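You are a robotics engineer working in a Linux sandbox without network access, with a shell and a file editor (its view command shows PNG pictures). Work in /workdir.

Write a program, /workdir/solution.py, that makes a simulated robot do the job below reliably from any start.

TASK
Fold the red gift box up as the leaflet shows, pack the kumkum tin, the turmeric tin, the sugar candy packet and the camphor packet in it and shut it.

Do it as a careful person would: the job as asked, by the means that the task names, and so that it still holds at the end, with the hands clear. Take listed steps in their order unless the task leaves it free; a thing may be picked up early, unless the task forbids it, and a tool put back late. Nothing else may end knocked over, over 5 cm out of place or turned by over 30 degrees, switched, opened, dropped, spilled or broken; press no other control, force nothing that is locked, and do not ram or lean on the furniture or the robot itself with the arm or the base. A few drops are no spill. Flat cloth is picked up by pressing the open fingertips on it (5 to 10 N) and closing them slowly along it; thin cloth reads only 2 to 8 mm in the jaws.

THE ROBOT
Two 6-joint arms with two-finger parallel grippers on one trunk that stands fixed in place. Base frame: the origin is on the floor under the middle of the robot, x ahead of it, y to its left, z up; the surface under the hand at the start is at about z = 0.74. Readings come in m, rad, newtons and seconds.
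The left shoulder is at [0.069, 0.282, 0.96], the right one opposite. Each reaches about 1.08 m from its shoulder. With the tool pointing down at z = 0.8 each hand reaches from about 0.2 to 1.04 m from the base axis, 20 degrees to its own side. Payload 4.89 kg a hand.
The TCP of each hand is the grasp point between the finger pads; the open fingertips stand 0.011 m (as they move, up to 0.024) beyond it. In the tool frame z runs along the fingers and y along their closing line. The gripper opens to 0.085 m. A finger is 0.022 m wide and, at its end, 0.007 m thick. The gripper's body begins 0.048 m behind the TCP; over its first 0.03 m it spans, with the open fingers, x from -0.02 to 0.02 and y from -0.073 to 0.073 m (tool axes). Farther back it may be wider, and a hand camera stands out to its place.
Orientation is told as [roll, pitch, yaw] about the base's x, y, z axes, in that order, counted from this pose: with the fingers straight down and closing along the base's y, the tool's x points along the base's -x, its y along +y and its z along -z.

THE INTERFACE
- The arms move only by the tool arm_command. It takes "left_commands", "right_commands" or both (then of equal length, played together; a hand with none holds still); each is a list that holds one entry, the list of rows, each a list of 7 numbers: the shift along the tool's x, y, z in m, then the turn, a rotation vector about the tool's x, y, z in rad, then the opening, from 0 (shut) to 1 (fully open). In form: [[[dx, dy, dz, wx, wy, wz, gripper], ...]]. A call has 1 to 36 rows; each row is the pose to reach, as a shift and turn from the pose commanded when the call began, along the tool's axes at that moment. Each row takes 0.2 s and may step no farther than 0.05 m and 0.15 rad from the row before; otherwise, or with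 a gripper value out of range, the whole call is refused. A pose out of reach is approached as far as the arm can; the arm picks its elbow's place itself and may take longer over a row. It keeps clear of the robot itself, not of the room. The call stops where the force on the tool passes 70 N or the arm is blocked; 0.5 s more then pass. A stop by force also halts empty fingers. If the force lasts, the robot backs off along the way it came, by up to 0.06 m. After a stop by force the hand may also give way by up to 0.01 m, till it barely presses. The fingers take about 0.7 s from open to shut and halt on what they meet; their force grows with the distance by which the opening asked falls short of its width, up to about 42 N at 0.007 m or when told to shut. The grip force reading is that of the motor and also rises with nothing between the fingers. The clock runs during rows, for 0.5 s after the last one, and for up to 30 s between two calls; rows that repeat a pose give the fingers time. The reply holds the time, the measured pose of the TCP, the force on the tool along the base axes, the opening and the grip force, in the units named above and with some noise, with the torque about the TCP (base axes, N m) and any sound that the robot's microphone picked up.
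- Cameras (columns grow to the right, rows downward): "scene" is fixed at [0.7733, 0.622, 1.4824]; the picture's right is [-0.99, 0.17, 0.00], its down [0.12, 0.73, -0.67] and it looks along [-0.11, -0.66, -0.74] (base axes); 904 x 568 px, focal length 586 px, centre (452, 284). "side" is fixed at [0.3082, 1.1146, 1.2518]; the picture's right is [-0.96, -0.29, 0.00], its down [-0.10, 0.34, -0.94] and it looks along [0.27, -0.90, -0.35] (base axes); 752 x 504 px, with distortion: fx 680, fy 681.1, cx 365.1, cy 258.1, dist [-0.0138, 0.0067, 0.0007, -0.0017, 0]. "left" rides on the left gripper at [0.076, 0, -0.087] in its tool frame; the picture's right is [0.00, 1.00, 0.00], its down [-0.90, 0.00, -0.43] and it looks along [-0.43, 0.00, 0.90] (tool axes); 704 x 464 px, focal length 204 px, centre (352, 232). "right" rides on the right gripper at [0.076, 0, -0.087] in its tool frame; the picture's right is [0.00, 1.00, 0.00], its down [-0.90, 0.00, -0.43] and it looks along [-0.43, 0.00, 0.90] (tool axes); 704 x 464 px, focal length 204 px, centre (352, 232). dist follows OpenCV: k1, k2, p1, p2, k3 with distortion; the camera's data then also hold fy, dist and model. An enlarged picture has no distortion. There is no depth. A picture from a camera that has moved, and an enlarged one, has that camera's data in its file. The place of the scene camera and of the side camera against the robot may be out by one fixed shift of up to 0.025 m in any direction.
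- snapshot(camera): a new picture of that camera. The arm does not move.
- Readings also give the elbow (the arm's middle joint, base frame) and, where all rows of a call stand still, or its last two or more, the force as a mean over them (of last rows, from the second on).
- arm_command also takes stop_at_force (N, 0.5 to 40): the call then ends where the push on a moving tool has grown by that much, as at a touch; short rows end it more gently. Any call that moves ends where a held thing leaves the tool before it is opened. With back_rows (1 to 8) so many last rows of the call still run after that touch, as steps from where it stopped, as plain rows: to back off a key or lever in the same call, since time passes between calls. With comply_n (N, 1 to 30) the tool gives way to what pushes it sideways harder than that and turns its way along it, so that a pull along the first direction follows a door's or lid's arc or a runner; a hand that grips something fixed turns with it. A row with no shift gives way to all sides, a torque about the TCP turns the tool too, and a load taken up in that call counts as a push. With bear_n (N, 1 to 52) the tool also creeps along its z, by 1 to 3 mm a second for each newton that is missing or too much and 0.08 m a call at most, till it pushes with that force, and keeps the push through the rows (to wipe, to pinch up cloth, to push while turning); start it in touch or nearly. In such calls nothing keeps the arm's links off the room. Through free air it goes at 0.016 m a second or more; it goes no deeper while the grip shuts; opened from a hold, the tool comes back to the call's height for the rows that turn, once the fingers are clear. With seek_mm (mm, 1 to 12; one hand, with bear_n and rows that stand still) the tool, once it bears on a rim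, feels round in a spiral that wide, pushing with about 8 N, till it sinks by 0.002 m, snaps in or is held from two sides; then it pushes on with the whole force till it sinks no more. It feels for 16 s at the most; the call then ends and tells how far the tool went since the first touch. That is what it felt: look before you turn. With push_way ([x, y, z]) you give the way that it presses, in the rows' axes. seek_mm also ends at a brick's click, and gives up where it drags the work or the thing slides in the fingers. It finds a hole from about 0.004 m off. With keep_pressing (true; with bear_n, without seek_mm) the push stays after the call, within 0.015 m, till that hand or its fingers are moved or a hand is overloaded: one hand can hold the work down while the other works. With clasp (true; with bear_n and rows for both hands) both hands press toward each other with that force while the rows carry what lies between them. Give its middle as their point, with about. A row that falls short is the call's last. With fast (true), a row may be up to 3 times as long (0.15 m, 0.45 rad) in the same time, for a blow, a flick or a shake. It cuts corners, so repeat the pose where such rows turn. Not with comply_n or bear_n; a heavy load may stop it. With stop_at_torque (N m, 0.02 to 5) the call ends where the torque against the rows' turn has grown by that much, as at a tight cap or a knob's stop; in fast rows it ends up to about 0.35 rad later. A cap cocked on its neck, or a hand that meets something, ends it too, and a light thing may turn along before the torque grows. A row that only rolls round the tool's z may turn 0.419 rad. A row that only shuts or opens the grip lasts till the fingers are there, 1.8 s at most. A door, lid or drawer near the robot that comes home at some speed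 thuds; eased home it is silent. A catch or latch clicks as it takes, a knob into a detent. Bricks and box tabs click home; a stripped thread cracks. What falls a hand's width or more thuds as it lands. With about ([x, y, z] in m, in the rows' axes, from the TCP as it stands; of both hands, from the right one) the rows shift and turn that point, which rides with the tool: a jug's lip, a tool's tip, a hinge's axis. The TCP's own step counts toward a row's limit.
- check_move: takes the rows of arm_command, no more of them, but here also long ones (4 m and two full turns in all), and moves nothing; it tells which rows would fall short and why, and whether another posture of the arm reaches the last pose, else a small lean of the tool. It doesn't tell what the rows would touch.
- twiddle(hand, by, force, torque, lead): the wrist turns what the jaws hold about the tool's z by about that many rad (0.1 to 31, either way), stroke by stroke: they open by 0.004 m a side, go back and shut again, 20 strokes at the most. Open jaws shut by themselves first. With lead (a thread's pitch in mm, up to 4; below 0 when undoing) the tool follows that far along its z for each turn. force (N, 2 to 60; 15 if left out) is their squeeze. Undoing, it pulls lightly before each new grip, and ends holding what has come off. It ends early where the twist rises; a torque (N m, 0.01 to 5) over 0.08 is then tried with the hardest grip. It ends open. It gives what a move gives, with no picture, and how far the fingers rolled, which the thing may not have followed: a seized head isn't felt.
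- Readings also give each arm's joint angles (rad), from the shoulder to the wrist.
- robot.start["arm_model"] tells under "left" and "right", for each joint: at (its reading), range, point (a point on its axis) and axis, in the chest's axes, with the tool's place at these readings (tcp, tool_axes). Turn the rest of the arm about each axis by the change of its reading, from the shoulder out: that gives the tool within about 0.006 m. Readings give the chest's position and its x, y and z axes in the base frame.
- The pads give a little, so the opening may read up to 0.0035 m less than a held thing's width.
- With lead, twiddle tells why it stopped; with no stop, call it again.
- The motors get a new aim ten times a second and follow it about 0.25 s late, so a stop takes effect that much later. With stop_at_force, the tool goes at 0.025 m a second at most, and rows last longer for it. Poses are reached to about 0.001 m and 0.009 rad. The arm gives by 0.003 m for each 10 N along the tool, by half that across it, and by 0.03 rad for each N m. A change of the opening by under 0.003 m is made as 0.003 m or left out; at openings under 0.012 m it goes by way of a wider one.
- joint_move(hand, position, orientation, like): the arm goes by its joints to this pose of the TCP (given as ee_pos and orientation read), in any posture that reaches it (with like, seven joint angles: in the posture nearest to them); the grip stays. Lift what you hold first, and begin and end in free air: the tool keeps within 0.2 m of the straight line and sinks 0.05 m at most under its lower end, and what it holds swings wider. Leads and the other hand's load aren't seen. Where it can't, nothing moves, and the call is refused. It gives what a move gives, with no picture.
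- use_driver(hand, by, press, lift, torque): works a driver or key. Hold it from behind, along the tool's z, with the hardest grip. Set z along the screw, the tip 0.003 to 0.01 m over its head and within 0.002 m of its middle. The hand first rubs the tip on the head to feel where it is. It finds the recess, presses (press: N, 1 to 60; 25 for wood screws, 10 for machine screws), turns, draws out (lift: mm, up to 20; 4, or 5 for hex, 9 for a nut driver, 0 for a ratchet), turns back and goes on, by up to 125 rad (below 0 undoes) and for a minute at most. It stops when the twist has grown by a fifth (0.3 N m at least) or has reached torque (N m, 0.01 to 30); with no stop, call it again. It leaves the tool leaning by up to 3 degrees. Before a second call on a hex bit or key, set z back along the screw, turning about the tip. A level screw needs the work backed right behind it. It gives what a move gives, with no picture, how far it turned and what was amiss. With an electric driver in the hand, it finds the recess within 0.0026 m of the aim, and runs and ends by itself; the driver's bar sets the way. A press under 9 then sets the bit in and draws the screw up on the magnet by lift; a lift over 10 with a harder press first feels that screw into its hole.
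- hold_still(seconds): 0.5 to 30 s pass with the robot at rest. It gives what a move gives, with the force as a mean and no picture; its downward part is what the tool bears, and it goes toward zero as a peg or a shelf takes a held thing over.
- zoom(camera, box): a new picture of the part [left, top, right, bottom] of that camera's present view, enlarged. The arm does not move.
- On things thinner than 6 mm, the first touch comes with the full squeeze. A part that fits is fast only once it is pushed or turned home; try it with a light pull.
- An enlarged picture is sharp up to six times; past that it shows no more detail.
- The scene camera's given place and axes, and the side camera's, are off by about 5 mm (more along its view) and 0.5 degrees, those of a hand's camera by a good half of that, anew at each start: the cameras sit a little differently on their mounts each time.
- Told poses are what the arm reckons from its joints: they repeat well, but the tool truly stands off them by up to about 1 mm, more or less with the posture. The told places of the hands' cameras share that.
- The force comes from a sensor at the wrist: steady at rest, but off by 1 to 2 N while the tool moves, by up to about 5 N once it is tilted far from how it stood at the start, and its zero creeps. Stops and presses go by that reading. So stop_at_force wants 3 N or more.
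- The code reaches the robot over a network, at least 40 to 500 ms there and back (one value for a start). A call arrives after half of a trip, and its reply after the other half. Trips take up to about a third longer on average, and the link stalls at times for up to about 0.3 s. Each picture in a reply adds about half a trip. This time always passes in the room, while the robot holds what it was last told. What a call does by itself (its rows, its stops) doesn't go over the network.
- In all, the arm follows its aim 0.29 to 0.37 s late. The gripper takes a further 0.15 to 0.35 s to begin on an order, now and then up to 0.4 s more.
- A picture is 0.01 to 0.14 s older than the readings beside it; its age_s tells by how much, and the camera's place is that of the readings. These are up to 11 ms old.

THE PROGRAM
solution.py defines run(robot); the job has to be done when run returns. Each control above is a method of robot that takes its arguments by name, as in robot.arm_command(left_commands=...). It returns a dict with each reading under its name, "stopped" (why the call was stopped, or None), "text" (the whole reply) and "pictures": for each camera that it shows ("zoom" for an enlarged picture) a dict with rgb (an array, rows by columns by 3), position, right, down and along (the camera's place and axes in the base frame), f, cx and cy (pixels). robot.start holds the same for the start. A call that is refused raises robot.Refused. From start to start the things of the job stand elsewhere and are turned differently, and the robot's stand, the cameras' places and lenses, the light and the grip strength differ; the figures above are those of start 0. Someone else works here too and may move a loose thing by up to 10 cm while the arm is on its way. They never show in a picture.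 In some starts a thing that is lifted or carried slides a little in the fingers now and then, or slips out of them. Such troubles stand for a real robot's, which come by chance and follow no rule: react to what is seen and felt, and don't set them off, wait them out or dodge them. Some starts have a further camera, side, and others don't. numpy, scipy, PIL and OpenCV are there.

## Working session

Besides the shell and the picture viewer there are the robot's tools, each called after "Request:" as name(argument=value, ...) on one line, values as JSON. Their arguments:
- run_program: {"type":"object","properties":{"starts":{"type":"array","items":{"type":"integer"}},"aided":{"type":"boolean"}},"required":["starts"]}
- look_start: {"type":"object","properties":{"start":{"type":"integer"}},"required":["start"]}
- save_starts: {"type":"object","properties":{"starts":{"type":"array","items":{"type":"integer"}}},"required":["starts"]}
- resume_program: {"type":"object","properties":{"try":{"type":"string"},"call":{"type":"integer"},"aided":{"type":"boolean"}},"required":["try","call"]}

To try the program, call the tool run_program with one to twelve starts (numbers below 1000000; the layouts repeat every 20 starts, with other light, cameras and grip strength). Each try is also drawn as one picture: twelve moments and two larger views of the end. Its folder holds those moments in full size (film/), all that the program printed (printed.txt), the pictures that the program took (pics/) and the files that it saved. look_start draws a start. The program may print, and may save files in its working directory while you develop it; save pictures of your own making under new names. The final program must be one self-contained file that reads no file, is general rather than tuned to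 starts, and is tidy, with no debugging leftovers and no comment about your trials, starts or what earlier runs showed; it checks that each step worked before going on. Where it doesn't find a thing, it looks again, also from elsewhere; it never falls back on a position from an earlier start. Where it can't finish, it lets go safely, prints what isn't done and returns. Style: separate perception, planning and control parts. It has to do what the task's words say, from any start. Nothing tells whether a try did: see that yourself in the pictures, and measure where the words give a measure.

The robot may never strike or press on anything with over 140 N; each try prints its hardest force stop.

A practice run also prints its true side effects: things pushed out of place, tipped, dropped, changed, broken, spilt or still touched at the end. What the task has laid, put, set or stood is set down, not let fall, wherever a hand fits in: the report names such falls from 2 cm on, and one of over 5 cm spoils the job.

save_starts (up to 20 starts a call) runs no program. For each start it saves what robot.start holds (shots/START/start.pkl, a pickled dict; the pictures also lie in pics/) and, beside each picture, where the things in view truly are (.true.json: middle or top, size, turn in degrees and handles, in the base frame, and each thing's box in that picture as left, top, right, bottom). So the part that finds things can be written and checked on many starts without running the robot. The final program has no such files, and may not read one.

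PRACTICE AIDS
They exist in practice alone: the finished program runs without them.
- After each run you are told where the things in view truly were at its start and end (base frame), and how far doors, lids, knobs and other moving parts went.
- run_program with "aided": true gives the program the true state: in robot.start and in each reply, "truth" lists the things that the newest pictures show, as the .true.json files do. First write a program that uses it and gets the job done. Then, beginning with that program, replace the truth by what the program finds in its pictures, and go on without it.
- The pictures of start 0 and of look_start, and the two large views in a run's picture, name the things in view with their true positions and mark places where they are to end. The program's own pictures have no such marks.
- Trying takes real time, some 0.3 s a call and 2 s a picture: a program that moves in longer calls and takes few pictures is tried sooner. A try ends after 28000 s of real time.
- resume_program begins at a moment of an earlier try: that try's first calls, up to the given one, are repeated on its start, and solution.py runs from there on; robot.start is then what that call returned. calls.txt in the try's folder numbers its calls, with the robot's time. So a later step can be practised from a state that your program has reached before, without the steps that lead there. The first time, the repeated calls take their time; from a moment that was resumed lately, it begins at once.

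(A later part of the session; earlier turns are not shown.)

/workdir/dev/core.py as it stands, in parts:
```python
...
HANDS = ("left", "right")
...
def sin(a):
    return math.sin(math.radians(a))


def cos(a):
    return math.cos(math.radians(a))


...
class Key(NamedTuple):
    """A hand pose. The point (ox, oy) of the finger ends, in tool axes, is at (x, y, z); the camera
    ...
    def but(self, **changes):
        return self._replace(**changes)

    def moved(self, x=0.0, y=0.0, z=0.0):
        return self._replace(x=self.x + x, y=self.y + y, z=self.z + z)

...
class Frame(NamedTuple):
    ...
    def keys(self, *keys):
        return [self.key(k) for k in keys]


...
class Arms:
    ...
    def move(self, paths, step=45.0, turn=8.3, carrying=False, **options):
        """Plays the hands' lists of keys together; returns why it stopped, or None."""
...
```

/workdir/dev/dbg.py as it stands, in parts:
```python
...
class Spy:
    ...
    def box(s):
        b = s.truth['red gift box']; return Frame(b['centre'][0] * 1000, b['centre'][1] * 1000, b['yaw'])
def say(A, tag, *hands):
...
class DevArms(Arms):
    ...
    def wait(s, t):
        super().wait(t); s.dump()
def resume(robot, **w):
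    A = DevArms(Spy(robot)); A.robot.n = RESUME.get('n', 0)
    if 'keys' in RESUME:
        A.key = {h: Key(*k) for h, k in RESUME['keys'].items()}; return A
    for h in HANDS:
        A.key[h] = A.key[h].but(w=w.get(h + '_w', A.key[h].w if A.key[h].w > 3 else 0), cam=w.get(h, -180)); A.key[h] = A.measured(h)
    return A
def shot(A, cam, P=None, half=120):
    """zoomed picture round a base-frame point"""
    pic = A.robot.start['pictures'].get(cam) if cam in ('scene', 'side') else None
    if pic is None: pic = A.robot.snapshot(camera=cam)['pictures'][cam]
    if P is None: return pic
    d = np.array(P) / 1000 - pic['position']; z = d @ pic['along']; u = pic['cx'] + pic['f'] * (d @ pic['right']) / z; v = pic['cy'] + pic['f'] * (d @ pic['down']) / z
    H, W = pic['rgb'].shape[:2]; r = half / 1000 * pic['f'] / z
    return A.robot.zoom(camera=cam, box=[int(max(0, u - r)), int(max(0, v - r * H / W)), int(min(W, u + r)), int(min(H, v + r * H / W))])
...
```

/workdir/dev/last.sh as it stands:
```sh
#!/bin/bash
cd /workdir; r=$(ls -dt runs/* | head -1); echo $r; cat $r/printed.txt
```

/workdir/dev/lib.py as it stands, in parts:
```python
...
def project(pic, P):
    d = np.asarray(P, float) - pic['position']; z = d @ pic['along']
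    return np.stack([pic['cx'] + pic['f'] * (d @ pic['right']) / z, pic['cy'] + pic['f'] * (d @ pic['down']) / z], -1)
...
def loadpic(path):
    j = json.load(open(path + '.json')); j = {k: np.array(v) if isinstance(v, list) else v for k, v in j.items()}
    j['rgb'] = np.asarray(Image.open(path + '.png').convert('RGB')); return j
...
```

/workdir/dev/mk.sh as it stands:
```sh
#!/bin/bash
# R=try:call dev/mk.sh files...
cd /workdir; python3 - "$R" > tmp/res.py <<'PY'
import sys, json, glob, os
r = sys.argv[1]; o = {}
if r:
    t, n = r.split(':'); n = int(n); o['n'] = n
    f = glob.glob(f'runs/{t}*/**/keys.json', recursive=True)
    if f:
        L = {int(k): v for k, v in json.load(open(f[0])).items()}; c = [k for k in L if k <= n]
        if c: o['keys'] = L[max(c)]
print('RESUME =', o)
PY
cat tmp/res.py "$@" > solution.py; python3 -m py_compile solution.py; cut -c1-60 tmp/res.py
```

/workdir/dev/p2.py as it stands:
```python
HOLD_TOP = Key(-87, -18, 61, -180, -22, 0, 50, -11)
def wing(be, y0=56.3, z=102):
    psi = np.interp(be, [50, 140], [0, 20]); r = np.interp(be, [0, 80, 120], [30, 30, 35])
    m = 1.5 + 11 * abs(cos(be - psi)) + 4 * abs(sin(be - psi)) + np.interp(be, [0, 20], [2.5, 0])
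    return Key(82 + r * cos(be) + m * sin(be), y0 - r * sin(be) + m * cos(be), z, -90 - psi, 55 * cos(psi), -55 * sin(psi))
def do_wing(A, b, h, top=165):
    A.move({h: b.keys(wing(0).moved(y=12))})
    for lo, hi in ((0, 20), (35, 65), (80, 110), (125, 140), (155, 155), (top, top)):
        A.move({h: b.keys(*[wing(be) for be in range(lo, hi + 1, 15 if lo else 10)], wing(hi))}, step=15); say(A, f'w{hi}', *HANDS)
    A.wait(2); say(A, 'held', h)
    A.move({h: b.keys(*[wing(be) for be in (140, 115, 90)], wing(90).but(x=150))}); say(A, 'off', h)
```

```bash
cd /workdir; dev/last.sh
```

```text
runs/039_start19
STOP 122 stopped in row 3 (right hand): the held thing left the tool; the commanded pose is now the measured one
[124] 291s hold l:[-86.7  -7.6  60.4] e7.4/0.6 F[-1.2 -2.1 18.2] w72 box([0.524, -0.017, 0.741], -87.0, 0) rt=93 ro=90 ri=86 lw=92 rw=-1 lt=94 lo=90 li=86 f=90 lid=-1 b=89
[125] 295s wing l:[-88.4  -6.2  59.8] e6.8/0.6 F[-3.2 -2.2 17.7] w72 r:[ 50.9  35.2 102.5] e0.9/0.2 F[-0.2 -3.1 -0.9] w0 box([0.523, -0.018, 0.744], -87.0, 2) rw=157 lid=-3
[127] 301s off r:[129.5  99.8 189.7] e0.6/0.2 F[-1.9  0.5  0.4] w0 box([0.524, -0.018, 0.742], -87.0, 0) rw=88 lid=-1
[128] 303s behind r:[-10.8  83.2 200.4] e0.4/0.3 F[-0.9  0.8  1.2] w0 
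[129] 306s A30 l:[-87.6  -7.2  60.1] e7.2/0.6 F[-0.4 -1.4 17.8] w72 r:[-10.9 -73.7 130.9] e0.6/0.2 F[-0.8  1.6  2. ] w0 box([0.524, -0.018, 0.741], -87.0, 0) lid=59 b=91 tuck=3
[130] 308s A0 l:[-87.6  -7.2  60.1] e7.2/0.6 F[-0.7 -1.6 17.9] w72 r:[-11.  -86.1  61.4] e0.4/0.2 F[-0.7  1.2  2.1] w0 lid=87
[131] 310s p1.5 s20 r:[-11.  -83.9  53.5] e3.2/0.2 F[ 1.5 -3.3  8.1] w0 tuck=17
[132] 311s p3 s40 r:[-11.1 -80.9  46.4] e3.5/0.4 F[-0.2 -5.9  7.3] w0 box([0.525, -0.018, 0.741], -87.0, 0) f=91 tuck=34
[133] 313s p5 s55 r:[-11.2 -78.   44. ] e4.1/0.4 F[ 1.1 -8.1  6.1] w0 box([0.527, -0.017, 0.741], -86.0, 0) tuck=43
[134] 314s p10 s67 r:[-13.  -74.2  48.5] e2.8/0.4 F[ 0.2 -7.2  2.6] w0 box([0.531, -0.017, 0.741], -85.0, 0) tuck=40
[135] 316s p16 s71 r:[-12.5 -67.1  58.2] e0.3/0.1 F[-0.5 -0.9 -0.1] w0 tuck=22
[136] 318s p22 s72 r:[-12.7 -62.8  68.7] e0.2/0.4 F[-0.2 -1.1 -0.3] w0 lid=84
[137] 319s p27 s73 r:[-12.7 -58.7  77.5] e0.6/0.1 F[-0.8 -0.8 -0.2] w0 lid=81
[138] 321s p31 s76 r:[-12.2 -53.4  83.4] e0.4/0.2 F[-0.5 -0.4 -0.2] w0 lid=79
[139] 322s p26 s82 r:[-12.8 -54.6  74.4] e0.6/0.3 F[ 0.5 -0.5  1. ] w0 lid=83
[140] 324s p21 s87 r:[-12.1 -55.9  65.6] e0.6/0.1 F[-0.3 -0.4  0.7] w0 lid=86
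[141] 325s p18 s89 r:[-12.  -55.8  62.5] e3.0/0.3 F[ 0.9 -0.7  6.3] w0 tuck=23
[142] 327s off l:[-87.7  -9.5  59.8] e7.2/1.1 F[-1.2  1.6 15. ] w72 r:[-12.7 -81.7 109.9] e0.7/0.1 F[ 0.3 -0.3 -0.5] w0 lid=66 tuck=22
{'rt': 92.4, 'ro': 89.5, 'ri': 86.6, 'lw': 91.6, 'rw': 88.5, 'lt': 93.6, 'lo': 89.9, 'li': 85.7, 'f': 90.6, 'lid': 65.6, 'b': 91.3, 'tuck': 21.5}
```

```bash
cd /workdir
cat > dev/f14.py <<'EOF'
def flap(phi, tau, r, ly, ox, x=-30):
    sig = tau - phi
    return Key(x, 56.3 - 109.4 * cos(phi) - r * cos(sig) - 1.5 * sin(sig), 56.8 + 109.4 * sin(phi) - r * sin(sig) + 1.5 * cos(sig), -90, 0, ly, 0, ox)
def run(robot):
    A = resume(robot); spy = A.robot; b = spy.box(); h = 'right'
    A.robot.snapshot(camera='right'); say(A, 'start')
    p0 = 180 - spy.ang['b'] - spy.ang['lid']; print(p0)
    k = flap(p0, 0, 49, -5, 6).moved(y=-1.5)
    A.move({h: b.keys(k.moved(x=100, y=20, z=30), k.moved(z=20), k.moved(z=4))})
    A.move({h: b.keys(*[k.moved(z=-2.5)] * 2)}, step=3); say(A, 'touch', h)
    for ph, ta, dr, ly in ((84, 3, 3, -9), (78, 6, 4, -14), (79, 15, 6, -16), (82, 30, 4, -16), (84, 45, 2, -16), (85, 60, 0, -14), (85, 75, 0, -12), (85, 90, 0, -9)):
        A.move({h: b.keys(*[flap(ph, ta, 49 - dr, ly, 6)] * 2)}, step=8); say(A, f'p{ph} t{ta}', h)
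    for ph, ta, ly in ((85, 96, -9), (78, 102, -9), (65, 104, -12), (50, 107, -15), (38, 110, -18), (28, 112, -22), (22, 112, -22), (18, 110, -22)):
        A.move({h: b.keys(*[flap(ph, ta, 32, ly, -11)] * 2)}, step=12); say(A, f'p{ph} t{ta}', h)
    k = flap(18, 110, 32, -22, -11)
    A.move({h: b.keys(k.moved(y=-25, z=3), k.moved(y=-25, z=50))}, step=15); say(A, 'off', *HANDS)
    shot(A, 'right')
    print(spy.ang)
EOF
R=039:127 dev/mk.sh dev/core.py dev/dbg.py dev/paths.py dev/p2.py dev/f14.py
```

```text
RESUME = {'n': 127, 'keys': {'left': [511.4577355288273, 69.
```

Request:
resume_program(try="039_start19", call=127, aided=true)

```text
start 19: the program ran to its end; ended at 337 s after 21 calls; force stops 0; side effects: gift box left side is still touched; gift box left roll is still touched; picture: runs/040_start19/film.png
truly, at the start (base frame, m): red gift box middle [0.545, -0.045, 0.741], turned -82.0 degrees; kumkum tin middle [0.494, 0.258, 0.752], turned -173.0 degrees; red gift box inside top [0.549, -0.044, 0.743], turned -82.0 degrees; turmeric tin middle [0.793, 0.18, 0.752], turned -133.0 degrees; sugar candy packet middle [0.529, -0.378, 0.752], turned -49.0 degrees; camphor packet middle [0.72, -0.213, 0.751], turned 140.0 degrees; red gift box right inner wall middle [0.571, -0.225, 0.741], turned to 0.0 degrees (shut 90.0, open 0.0); red gift box right wall top middle [0.567, -0.195, 0.741], turned to 0.0 degrees (shut 90.0, open 0.0); red gift box right outer wall middle [0.562, -0.165, 0.741], turned to -0.0 degrees (shut 90.0, open 0.0); red gift box right front ear middle [0.48, -0.17, 0.741], turned to -0.0 degrees (shut 90.0, open 0.0); red gift box right back ear middle [0.643, -0.147, 0.741], turned to 0.0 degrees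 (shut 90.0, open 0.0); red gift box left inner wall middle [0.52, 0.135, 0.741], turned to 0.0 degrees (shut 90.0, open 0.0); red gift box front wall middle [0.462, -0.057, 0.741], turned to 0.0 degrees (shut 90.0, open 0.0); red gift box left back ear middle [0.611, 0.08, 0.741], turned to 0.0 degrees (shut 90.0, open 0.0); red gift box left lid wing middle [0.697, 0.08, 0.741], turned to 0.0 degrees (shut 90.0, open 0.0); red gift box left wall top middle [0.524, 0.105, 0.741], turned to 0.0 degrees (shut 90.0, open 0.0)
truly, at the end (base frame, m): red gift box middle [0.525, -0.018, 0.741], turned -87.0 degrees; kumkum tin middle [0.494, 0.263, 0.752], turned -173.0 degrees; red gift box inside top [0.528, -0.018, 0.743], turned -87.0 degrees; turmeric tin middle [0.793, 0.18, 0.752], turned -133.0 degrees; sugar candy packet middle [0.529, -0.378, 0.752], turned -49.0 degrees; camphor packet middle [0.72, -0.213, 0.751], turned 140.0 degrees; red gift box left wall top middle [0.52, 0.072, 0.796], turned to 93.6 degrees (shut 90.0, open 0.0); red gift box left outer wall middle [0.52, 0.076, 0.769], turned to 89.5 degrees (shut 90.0, open 0.0); red gift box left inner wall middle [0.52, 0.069, 0.769], turned to 85.7 degrees (shut 90.0, open 0.0); red gift box left front ear middle [0.488, 0.071, 0.768], turned to 89.5 degrees (shut 90.0, open 0.0); red gift box left lid wing middle [0.551, 0.065, 0.85], turned to 91.6 degrees (shut 90.0, open 0.0); red gift box front wall middle [0.468, -0.02, 0.769], turned to 89.9 degrees (shut 90.0, open 0.0); red gift box lid middle [0.575, -0.015, 0.851], turned to 4.8 degrees (shut 90.0, open 0.0); red gift box back wall middle [0.581, -0.015, 0.769], turned to 90.7 degrees (shut 90.0, open 0.0); red gift box tuck flap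 middle [0.548, -0.017, 0.916], turned to 59.2 degrees (shut 90.0, open 0.0); red gift box right wall top middle [0.529, -0.108, 0.796], turned to 92.6 degrees (shut 90.0, open 0.0)
truly, parts that move: red gift box right inner wall turns from 90 (shut) to 0 (open) degrees: 0 at the start, 0 to 86.6 on the way, 86.6 at the end; red gift box right wall top turns from 90 (shut) to 0 (open) degrees: 0 at the start, 0 to 92.9 on the way, 92.6 at the end; red gift box right outer wall turns from 90 (shut) to 0 (open) degrees: -0 at the start, -0 to 89.5 on the way, 89.5 at the end; red gift box right front ear turns from 90 (shut) to 0 (open) degrees: -0 at the start, -0 to -0 on the way, -0 at the end; red gift box right back ear turns from 90 (shut) to 0 (open) degrees: 0 at the start, 0 to 0 on the way, 0 at the end; red gift box left inner wall turns from 90 (shut) to 0 (open) degrees: 0 at the start, 0 to 85.7 on the way, 85.7 at the end; red gift box front wall turns from 90 (shut) to 0 (open) degrees: 0 at the start, 0 to 90.1 on the way, 89.9 at the end; red gift box left back ear turns from 90 (shut) to 0 (open) degrees: 0 at the start, 0 to 89.5 on the way, 89.5 at the end
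[128] 301s start box([0.524, -0.018, 0.742], -87.0, 0) lt=94 lo=90 li=86 lfe=90 lw=92 f=90 b=89 rw=88 lid=-1 lbe=90
92.2
[130] 306s touch r:[-29.8  62.2 216.6] e4.1/0.3 F[0.7 0.3 7.5] w0 box([0.524, -0.018, 0.741], -87.0, 0) 
[131] 308s p84 t3 r:[-29.7  39.9 215.6] e4.4/0.3 F[0.7 0.1 9.5] w0 lid=5 tuck=1
[132] 310s p78 t6 r:[-29.8  20.7 212.3] e5.3/0.3 F[ 1.4 -1.1 11. ] w0 b=90 lid=11 tuck=5
[133] 312s p79 t15 r:[-29.7  17.6 211.5] e8.0/0.4 F[ 1.6 -3.2 17.1] w0 tuck=7
[134] 313s p82 t30 r:[-29.7  14.3 210.5] e9.0/0.4 F[ 2.2 -3.2 18.1] w0 lid=12 tuck=9
[135] 315s p84 t45 r:[-29.7   9.3 200.1] e3.8/0.3 F[ 0.9 -1.8  7.4] w0 b=90 lid=6 tuck=43
[136] 317s p85 t60 r:[-30.    2.6 190.3] e2.5/0.3 F[-0.5 -0.7  5. ] w0 tuck=58
[137] 318s p85 t75 r:[-29.9  -1.3 177.3] e1.6/0.2 F[-0.6 -1.   4. ] w0 tuck=75
[138] 320s p85 t90 r:[-30.2  -2.3 164. ] e1.0/0.3 F[ 1.  -1.1  3.9] w0 box([0.524, -0.018, 0.742], -87.0, 0) lid=5 tuck=91
[139] 322s p85 t96 r:[-29.9  14.  162.8] e2.0/0.3 F[ 0.4 -0.9  4.2] w0 box([0.524, -0.018, 0.741], -87.0, 0) tuck=96
[140] 323s p78 t102 r:[-29.9   3.8 153.8] e1.7/0.3 F[ 0.1 -0.2  4.4] w0 b=91 lid=10 tuck=103
[141] 325s p65 t104 r:[-30.  -16.3 138.6] e1.7/0.4 F[-0.3  0.1  3.6] w0 lid=20 tuck=105
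[142] 327s p50 t107 r:[-29.6 -33.3 115.1] e0.9/0.2 F[-0.2  0.2 -0.1] w0 lid=5 tuck=59
[143] 329s p38 t110 r:[-30.  -41.   94.4] e0.3/0.2 F[ 0.1 -0.1 -0.2] w0 
[144] 331s p28 t112 r:[-29.9 -45.2  76.7] e0.3/0.3 F[-0.  -0.2 -0.4] w0 
[145] 332s p22 t112 r:[-30.2 -47.1  65.7] e0.5/0.3 F[-0.  -0.6  0.6] w0 
[146] 334s p18 t110 r:[-30.1 -48.   62.4] e3.8/0.4 F[1.2 0.4 7.5] w0 
[147] 336s off l:[-87.9  -6.9  59.9] e7.0/0.6 F[-1.3 -0.9 17.6] w72 r:[-29.6 -73.6 108.6] e0.6/0.3 F[-0.7 -0.2 -0.8] w0 
{'lt': 93.6, 'lo': 89.5, 'li': 85.7, 'lfe': 89.5, 'lw': 91.6, 'f': 89.9, 'b': 90.7, 'rw': 88.5, 'lid': 4.8, 'tuck': 59.2, 'lbe': 89.5, 'rt': 92.6}
```

```bash
cd /workdir
cat > dev/p3.py <<'EOF'
def flap(phi, tau, r, ly, ox, x=-30):
    sig = tau - phi
    return Key(x, 56.3 - 109.4 * cos(phi) - r * cos(sig) - 1.5 * sin(sig), 56.8 + 109.4 * sin(phi) - r * sin(sig) + 1.5 * cos(sig), -90, 0, ly, 0, ox)
def fork(phi, tau, r, c, gap=0, x=-25):
    front = flap(phi, tau, r, 0, 0)
    y = 56.3 - (109.4 - c) * cos(phi) + (1.5 + gap) * sin(phi); z = 56.8 + (109.4 - c) * sin(phi) + (1.5 + gap) * cos(phi)
    dy, dz = y - front.y, z - front.z
    return Key(x, y - dy / 2, z - dz / 2, 0, 0, -math.degrees(math.atan2(dz, dy)), math.hypot(dy, dz))
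EOF
cat > dev/f15.py <<'EOF'
def run(robot):
    A = resume(robot); spy = A.robot; b = spy.box(); h = 'right'
    A.move({h: b.keys(*[flap(87, t, 49, -10, 6) for t in (70, 50)], flap(87, 50, 49, -10, 6).moved(z=15))}); say(A, 'off', h)
    k = fork(87, 55, 36, 3, 12); print(k)
    A.move({h: b.keys(k.moved(z=30), k.moved(z=30), k)}); say(A, 'over', h)
    for a in ((87, 80, 34, 10, 10), (82, 95, 30, 20, 2), (65, 100, 28, 28), (45, 105, 28, 33), (32, 110, 28, 35), (25, 112, 28, 35), (20, 110, 28, 35), (16, 106, 25, 35)):
        A.move({h: b.keys(*[fork(*a)] * 2)}, step=12); say(A, f'{a[:2]} {fork(*a).ly:.0f}', h)
    k = Key(-25, -36, 84, 0, 0, -10, 42, 0, -21)
    A.move({h: b.keys(k)}); say(A, 'shift', h)
    for z in (70, 60, 54):
        A.move({h: b.keys(*[k.but(z=z)] * 2)}, step=6); say(A, f'z{z}', h)
    A.wait(3); say(A, 'held', h)
    A.move({h: b.keys(k.but(z=62), k.but(z=120))}, step=15); say(A, 'off', *HANDS)
    A.wait(3); say(A, 'later', h)
    shot(A, 'right')
    print(spy.ang)
EOF
R=040:138 dev/mk.sh dev/core.py dev/dbg.py dev/paths.py dev/p2.py dev/p3.py dev/f15.py
```

```text
RESUME = {'n': 138, 'keys': {'left': [511.4577355288273, 69.
```

Request:
resume_program(try="040_start19", call=138, aided=true)

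```text
start 19: the program ran to its end; ended at 359 s after 19 calls; force stops 0; side effects: gift box left side is still touched; gift box left roll is still touched; picture: runs/041_start19/film.png
truly, at the start (base frame, m): red gift box middle [0.545, -0.045, 0.741], turned -82.0 degrees; kumkum tin middle [0.494, 0.258, 0.752], turned -173.0 degrees; red gift box inside top [0.549, -0.044, 0.743], turned -82.0 degrees; turmeric tin middle [0.793, 0.18, 0.752], turned -133.0 degrees; sugar candy packet middle [0.529, -0.378, 0.752], turned -49.0 degrees; camphor packet middle [0.72, -0.213, 0.751], turned 140.0 degrees; red gift box right inner wall middle [0.571, -0.225, 0.741], turned to 0.0 degrees (shut 90.0, open 0.0); red gift box right wall top middle [0.567, -0.195, 0.741], turned to 0.0 degrees (shut 90.0, open 0.0); red gift box right outer wall middle [0.562, -0.165, 0.741], turned to -0.0 degrees (shut 90.0, open 0.0); red gift box right front ear middle [0.48, -0.17, 0.741], turned to -0.0 degrees (shut 90.0, open 0.0); red gift box right back ear middle [0.643, -0.147, 0.741], turned to 0.0 degrees (shut 90.0, open 0.0); red gift box left inner wall middle [0.52, 0.135, 0.741], turned to 0.0 degrees (shut 90.0, open 0.0); red gift box front wall middle [0.462, -0.057, 0.741], turned to 0.0 degrees (shut 90.0, open 0.0); red gift box left back ear middle [0.611, 0.08, 0.741], turned to 0.0 degrees (shut 90.0, open 0.0); red gift box left lid wing middle [0.697, 0.08, 0.741], turned to 0.0 degrees (shut 90.0, open 0.0); red gift box left wall top middle [0.524, 0.105, 0.741], turned to 0.0 degrees (shut 90.0, open 0.0)
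truly, at the end (base frame, m): red gift box middle [0.526, -0.018, 0.742], turned -87.0 degrees; kumkum tin middle [0.494, 0.263, 0.752], turned -173.0 degrees; turmeric tin middle [0.793, 0.18, 0.752], turned -133.0 degrees; sugar candy packet middle [0.529, -0.378, 0.752], turned -49.0 degrees; camphor packet middle [0.72, -0.213, 0.751], turned 140.0 degrees; red gift box left wall top middle [0.521, 0.072, 0.796], turned to 93.6 degrees (shut 90.0, open 0.0); red gift box left outer wall middle [0.521, 0.076, 0.769], turned to 89.5 degrees (shut 90.0, open 0.0); red gift box left lid wing middle [0.522, 0.064, 0.774], turned to 91.6 degrees (shut 90.0, open 0.0); red gift box left inner wall middle [0.521, 0.068, 0.769], turned to 85.7 degrees (shut 90.0, open 0.0); red gift box lid middle [0.526, -0.018, 0.794], turned to 91.5 degrees (shut 90.0, open 0.0); red gift box front wall middle [0.469, -0.021, 0.769], turned to 89.5 degrees (shut 90.0, open 0.0); red gift box tuck flap middle [0.472, -0.02, 0.768], turned to 88.0 degrees (shut 90.0, open 0.0); red gift box back wall middle [0.582, -0.015, 0.769], turned to 90.9 degrees (shut 90.0, open 0.0); red gift box right wall top middle [0.53, -0.108, 0.797], turned to 92.4 degrees (shut 90.0, open 0.0); red gift box right lid wing middle [0.53, -0.1, 0.774], turned to 88.9 degrees (shut 90.0, open 0.0); red gift box right front ear middle [0.498, -0.109, 0.768], turned to 89.5 degrees (shut 90.0, open 0.0)
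truly, parts that move: red gift box right inner wall turns from 90 (shut) to 0 (open) degrees: 0 at the start, 0 to 86.6 on the way, 86.6 at the end; red gift box right wall top turns from 90 (shut) to 0 (open) degrees: 0 at the start, 0 to 92.7 on the way, 92.4 at the end; red gift box right outer wall turns from 90 (shut) to 0 (open) degrees: -0 at the start, -0 to -0 on the way, -0 at the end; red gift box right front ear turns from 90 (shut) to 0 (open) degrees: -0 at the start, -0 to 89.5 on the way, 89.5 at the end; red gift box right back ear turns from 90 (shut) to 0 (open) degrees: 0 at the start, 0 to 0 on the way, 0 at the end; red gift box left inner wall turns from 90 (shut) to 0 (open) degrees: 0 at the start, 0 to 85.7 on the way, 85.7 at the end; red gift box front wall turns from 90 (shut) to 0 (open) degrees: 0 at the start, 0 to 90.1 on the way, 89.5 at the end; red gift box left back ear turns from 90 (shut) to 0 (open) degrees: 0 at the start, 0 to 0 on the way, 0 at the end
[139] 322s off r:[-29.6  12.3 211.9] e0.5/0.2 F[-0.6  0.1 -0.6] w0 box([0.524, -0.018, 0.741], -87.0, 0) lt=94 lo=90 tuck=46 li=86 lw=92 lid=2 f=90 b=90 rw=88 rt=93 ri=87
Key(x=-25, y=42.52627339833896, z=175.07997733297339, cam=0, lx=0, ly=27.562093733607693, w=48.92597285723719, ox=0.0, oy=0.0)
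[140] 326s over r:[-24.5  42.2 175.2] e0.6/0.3 F[-0.7  1.3  3.2] w49 tuck=56 lid=4
[141] 328s (87, 80) 18 r:[-25.1  39.7 165.5] e1.3/0.2 F[-0.7  1.1  3.6] w50 tuck=78
[142] 329s (82, 95) 21 r:[-25.1  29.8 155.3] e2.5/0.3 F[-1.5  0.5  6.3] w39 tuck=92 lid=6
[143] 331s (65, 100) 15 r:[-25.1   4.9 139.1] e3.0/0.4 F[-1.6  1.2  7.4] w40 tuck=96 lid=22 b=91
[144] 333s (45, 105) -2 r:[-24.9 -16.9 113.4] e2.2/0.2 F[-0.1 -1.3  6.1] w40 tuck=103 lid=43
[145] 335s (32, 110) -15 r:[-25.1 -26.8  94.1] e1.8/0.3 F[-1.2 -2.5  3.9] w40 box([0.525, -0.018, 0.741], -87.0, 0) tuck=106 lid=57
STOP 146 stopped in row 2 (right hand): the held thing left the tool; the commanded pose is now the measured one
[147] 338s (25, 112) -22 r:[-24.9 -30.2  83. ] e1.2/0.2 F[ 2.6 -4.8  3.8] w38 box([0.525, -0.018, 0.742], -87.0, 0) tuck=108 lid=65 b=90
[148] 340s (20, 110) -27 r:[-24.7 -31.8  75.9] e1.1/0.3 F[ 1.2 -3.5  3.1] w39 box([0.525, -0.018, 0.741], -87.0, 0) lid=70
[149] 341s (16, 106) -25 r:[-25.  -33.8  71.5] e1.2/0.3 F[ 2.9 -3.4  3.1] w39 box([0.525, -0.018, 0.742], -87.0, 0) tuck=103 lid=74
[150] 343s shift r:[-25.  -36.6  83.6] e0.6/0.2 F[-0.5  0.6 -0.6] w41 tuck=101 b=91
[151] 345s z70 r:[-25.7 -36.7  70. ] e0.7/0.1 F[ 0.5 -0.3  2.2] w41 box([0.525, -0.018, 0.741], -87.0, 0) tuck=96 lid=82 rfe=90
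[152] 347s z60 r:[-25.3 -36.8  59.9] e0.3/0.1 F[0.1 0.2 2.1] w42 tuck=91 lid=89
[153] 348s z54 r:[-25.2 -36.9  55.9] e1.9/0.3 F[0.  0.3 5.4] w42 tuck=88 lid=92
[154] 352s held r:[-25.2 -36.9  55.9] e1.9/0.3 F[-0.   0.3  5.3] w42 
[155] 354s off l:[-87.9  -7.6  59.8] e6.9/0.6 F[-0.5 -1.4 19.2] w72 r:[-25.  -36.9 119.7] e0.4/0.2 F[-0.7  0.  -0.4] w41 box([0.525, -0.018, 0.742], -87.0, 0) 
[156] 358s later r:[-25.  -37.8 119.7] e0.3/0.2 F[-0.4  0.2 -0.3] w41 box([0.526, -0.018, 0.742], -87.0, 0) 
{'lt': 93.6, 'lo': 89.5, 'tuck': 88.0, 'li': 85.7, 'lw': 91.6, 'lid': 91.5, 'f': 89.5, 'b': 90.9, 'rw': 88.9, 'rt': 92.4, 'ri': 86.6, 'rfe': 89.5}
```

```bash
cd /workdir
python3 - <<'EOF'
import cv2, numpy as np
for part in (0,1):
    ims=[]
    for n in range(part*10,part*10+10):
        r=[cv2.resize(cv2.imread(f'shots/{n}/pics/000_{c}.png'),(352,232),interpolation=cv2.INTER_AREA) for c in ('right','left')]
        im=np.hstack(r); cv2.putText(im,str(n),(5,20),0,.7,(255,0,0),2); ims.append(im)
    cv2.imwrite(f'tmp/hs{part}.png',np.vstack([np.hstack(ims[i:i+2]) for i in range(0,10,2)]))
EOF
ls shots/0 shots/0/pics; cat shots/0/pics/000_left.json; cat dev/rect.py
```

```text
shots/0:
pics
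start.pkl

shots/0/pics:
000_left.json
000_left.png
000_left.true.json
000_right.json
000_right.png
000_right.true.json
000_scene.json
000_scene.png
000_scene.true.json
000_side.json
000_side.png
000_side.true.json
{"position": [0.5621, 0.3221, 1.0868], "right": [0.0017, 1.0, 0.0008], "down": [0.9036, -0.0019, 0.4285], "along": [0.4285, 0.0, -0.9036], "f": 204.5, "cx": 352.0, "cy": 232.0, "age_s": 0.025}import sys; sys.path.insert(0,'/workdir/dev')
from lib import *
import glob
# truth in box frame
pts={}
for s in range(20):
    for f in glob.glob(f'shots/{s}/pics/*.true.json'):
        th={t['name']:t for t in json.load(open(f))['things']}
        if 'red gift box' not in th: continue
        b=th['red gift box']; c=np.array(b['centre']); 
        far=[t for n,t in th.items() if 'axis' in t]
        yaw=D(b['yaw']); B=Rz(yaw)
        for n,t in th.items():
            if 'pivot' in t:
                pts.setdefault(n,[]).append(np.r_[B.T@(t['centre']-c),B.T@(t['pivot']-c),B.T@t['axis'], B.T@(t['handles'][0]-c) if 'handles' in t else np.zeros(3)])
for n in sorted(pts):
    a=np.mean(pts[n],0); print(n[13:].ljust(18),len(pts[n]),np.round(a[:2]*1000,1),'piv',np.round(a[3:5]*1000,1),np.round(a[6:8],1),np.round(a[9:11]*1000,1))
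```

View /workdir/tmp/hs0.png

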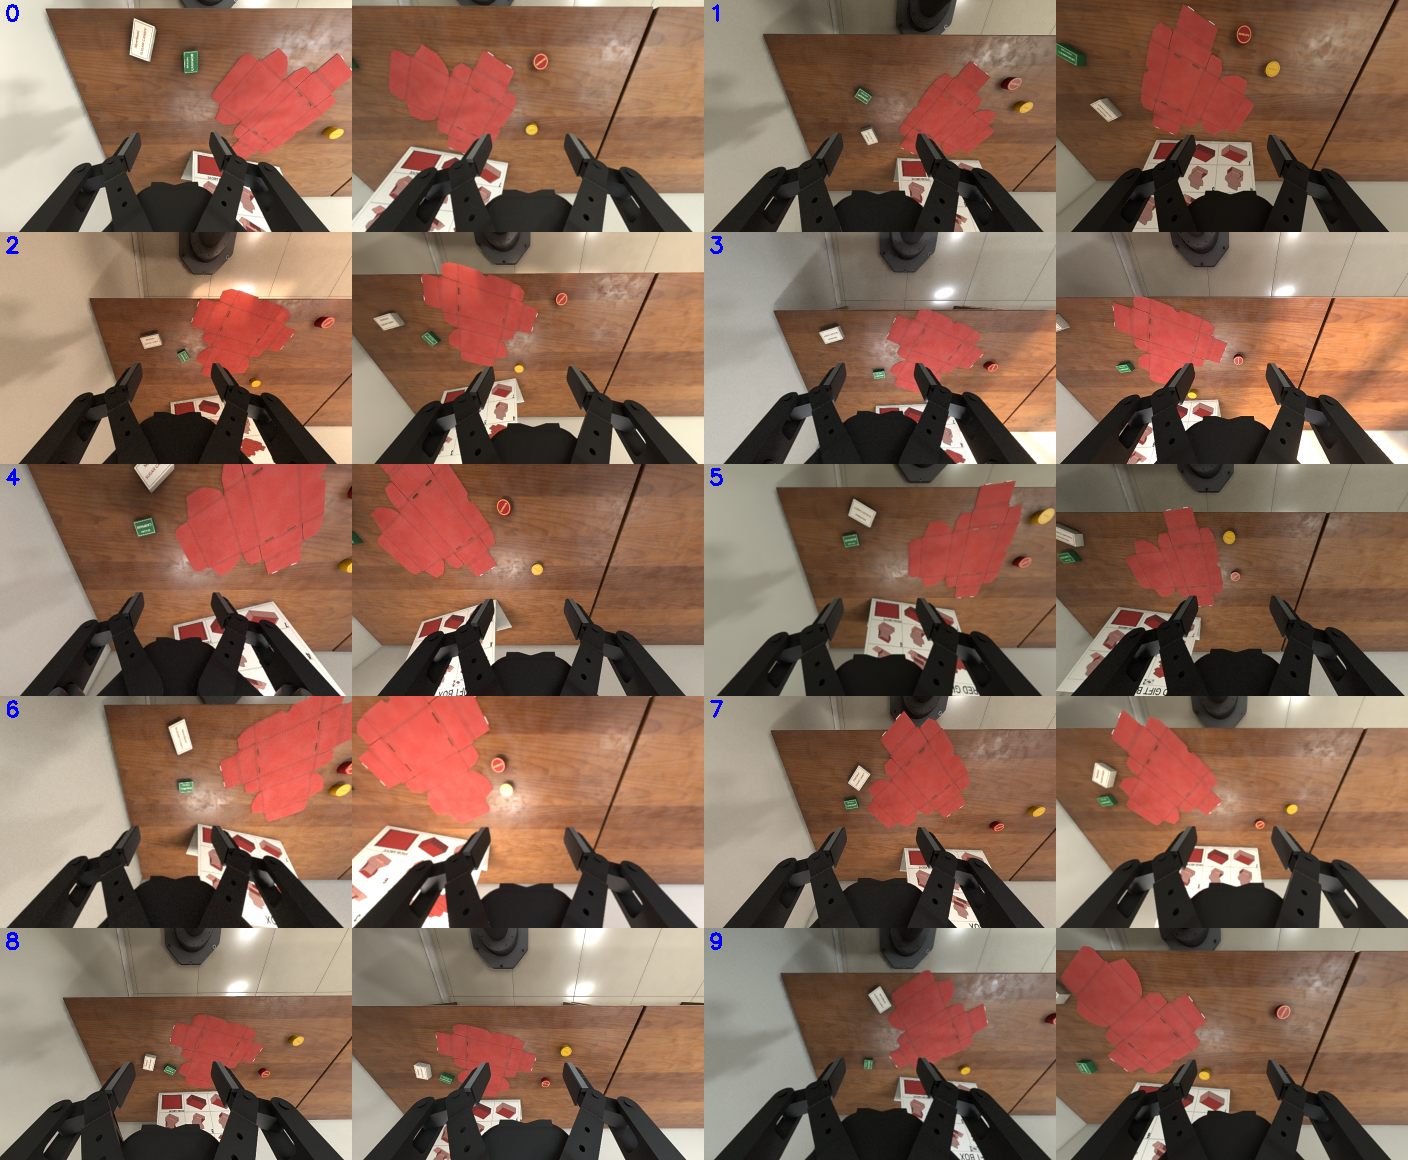

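View /workdir/tmp/hs1.png

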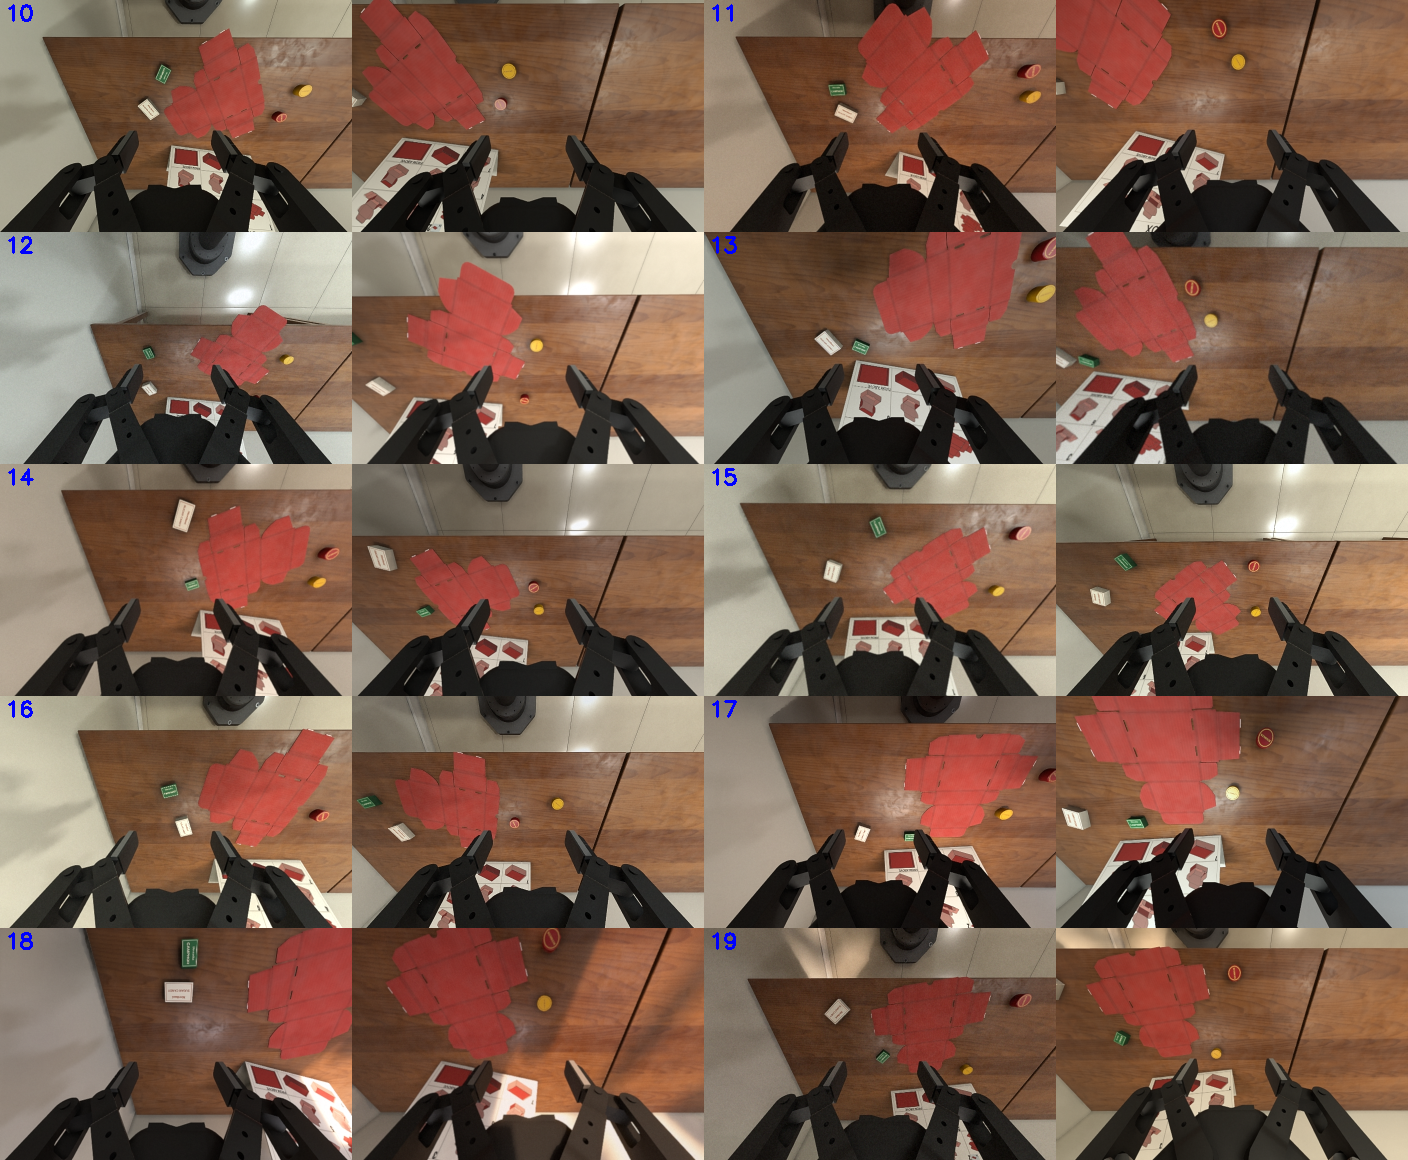

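```bash
cd /workdir; cat > tmp/col.py <<'EOF'
import sys; sys.path.insert(0,'/workdir/dev')
from lib import *
def truth(n):
    th={}
    for c in ('scene','side','left','right'):
        try: th.update({t['name']:t for t in json.load(open(f'shots/{n}/pics/000_{c}.true.json'))['things']})
        except FileNotFoundError: pass
    return th
if __name__=='__main__':
  print({k:v for k,v in truth(0).items() if 'gift' not in k})
  tiles=[]
  for n in range(20):
    th=truth(n); row=[]
    for nm,c in (('kumkum tin','left'),('turmeric tin','left'),('sugar candy packet','right'),('camphor packet','right')):
        p=loadpic(f'shots/{n}/pics/000_{c}'); u,v=project(p,th[nm]['centre']); z=(th[nm]['centre']-p['position'])@p['along']; r=.07*p['f']/z
        M=np.array([[r/50,0,u-r-.5],[0,r/50,v-r-.5]]); row.append(cv2.warpAffine(p['rgb'],M,(100,100),flags=cv2.INTER_CUBIC|cv2.WARP_INVERSE_MAP))
    tiles.append(np.vstack(row))
  im=np.vstack([np.hstack(tiles[:10]),np.hstack(tiles[10:])]); 
  L=np.log(im.astype(np.float32)+8); a=L[...,0]-L[...,1]; b=L[...,1]-L[...,2]
  cv2.imwrite('tmp/it.png',cv2.resize(im[...,::-1],None,fx=1.4,fy=1.4))
EOF
python3 tmp/col.py
```

```text
{'kumkum tin': {'name': 'kumkum tin', 'centre': [0.549, 0.358, 0.752], 'size': [0.043, 0.042, 0.024], 'yaw': -55.0, 'tilt': 0, 'foot_top_z': [0.74, 0.764]}, 'turmeric tin': {'name': 'turmeric tin', 'centre': [0.774, 0.337, 0.752], 'size': [0.043, 0.042, 0.024], 'yaw': -82.0, 'tilt': 0, 'foot_top_z': [0.74, 0.764], 'box': [643, 252, 687, 278]}, 'sugar candy packet': {'name': 'sugar candy packet', 'centre': [0.494, -0.334, 0.752], 'size': [0.075, 0.048, 0.024], 'yaw': 161.0, 'tilt': 0, 'foot_top_z': [0.74, 0.764], 'box': [259, 37, 312, 123]}, 'camphor packet': {'name': 'camphor packet', 'centre': [0.541, -0.21, 0.751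], 'size': [0.052, 0.038, 0.022], 'yaw': -175.0, 'tilt': 0, 'foot_top_z': [0.74, 0.762], 'box': [365, 101, 396, 147]}}
```

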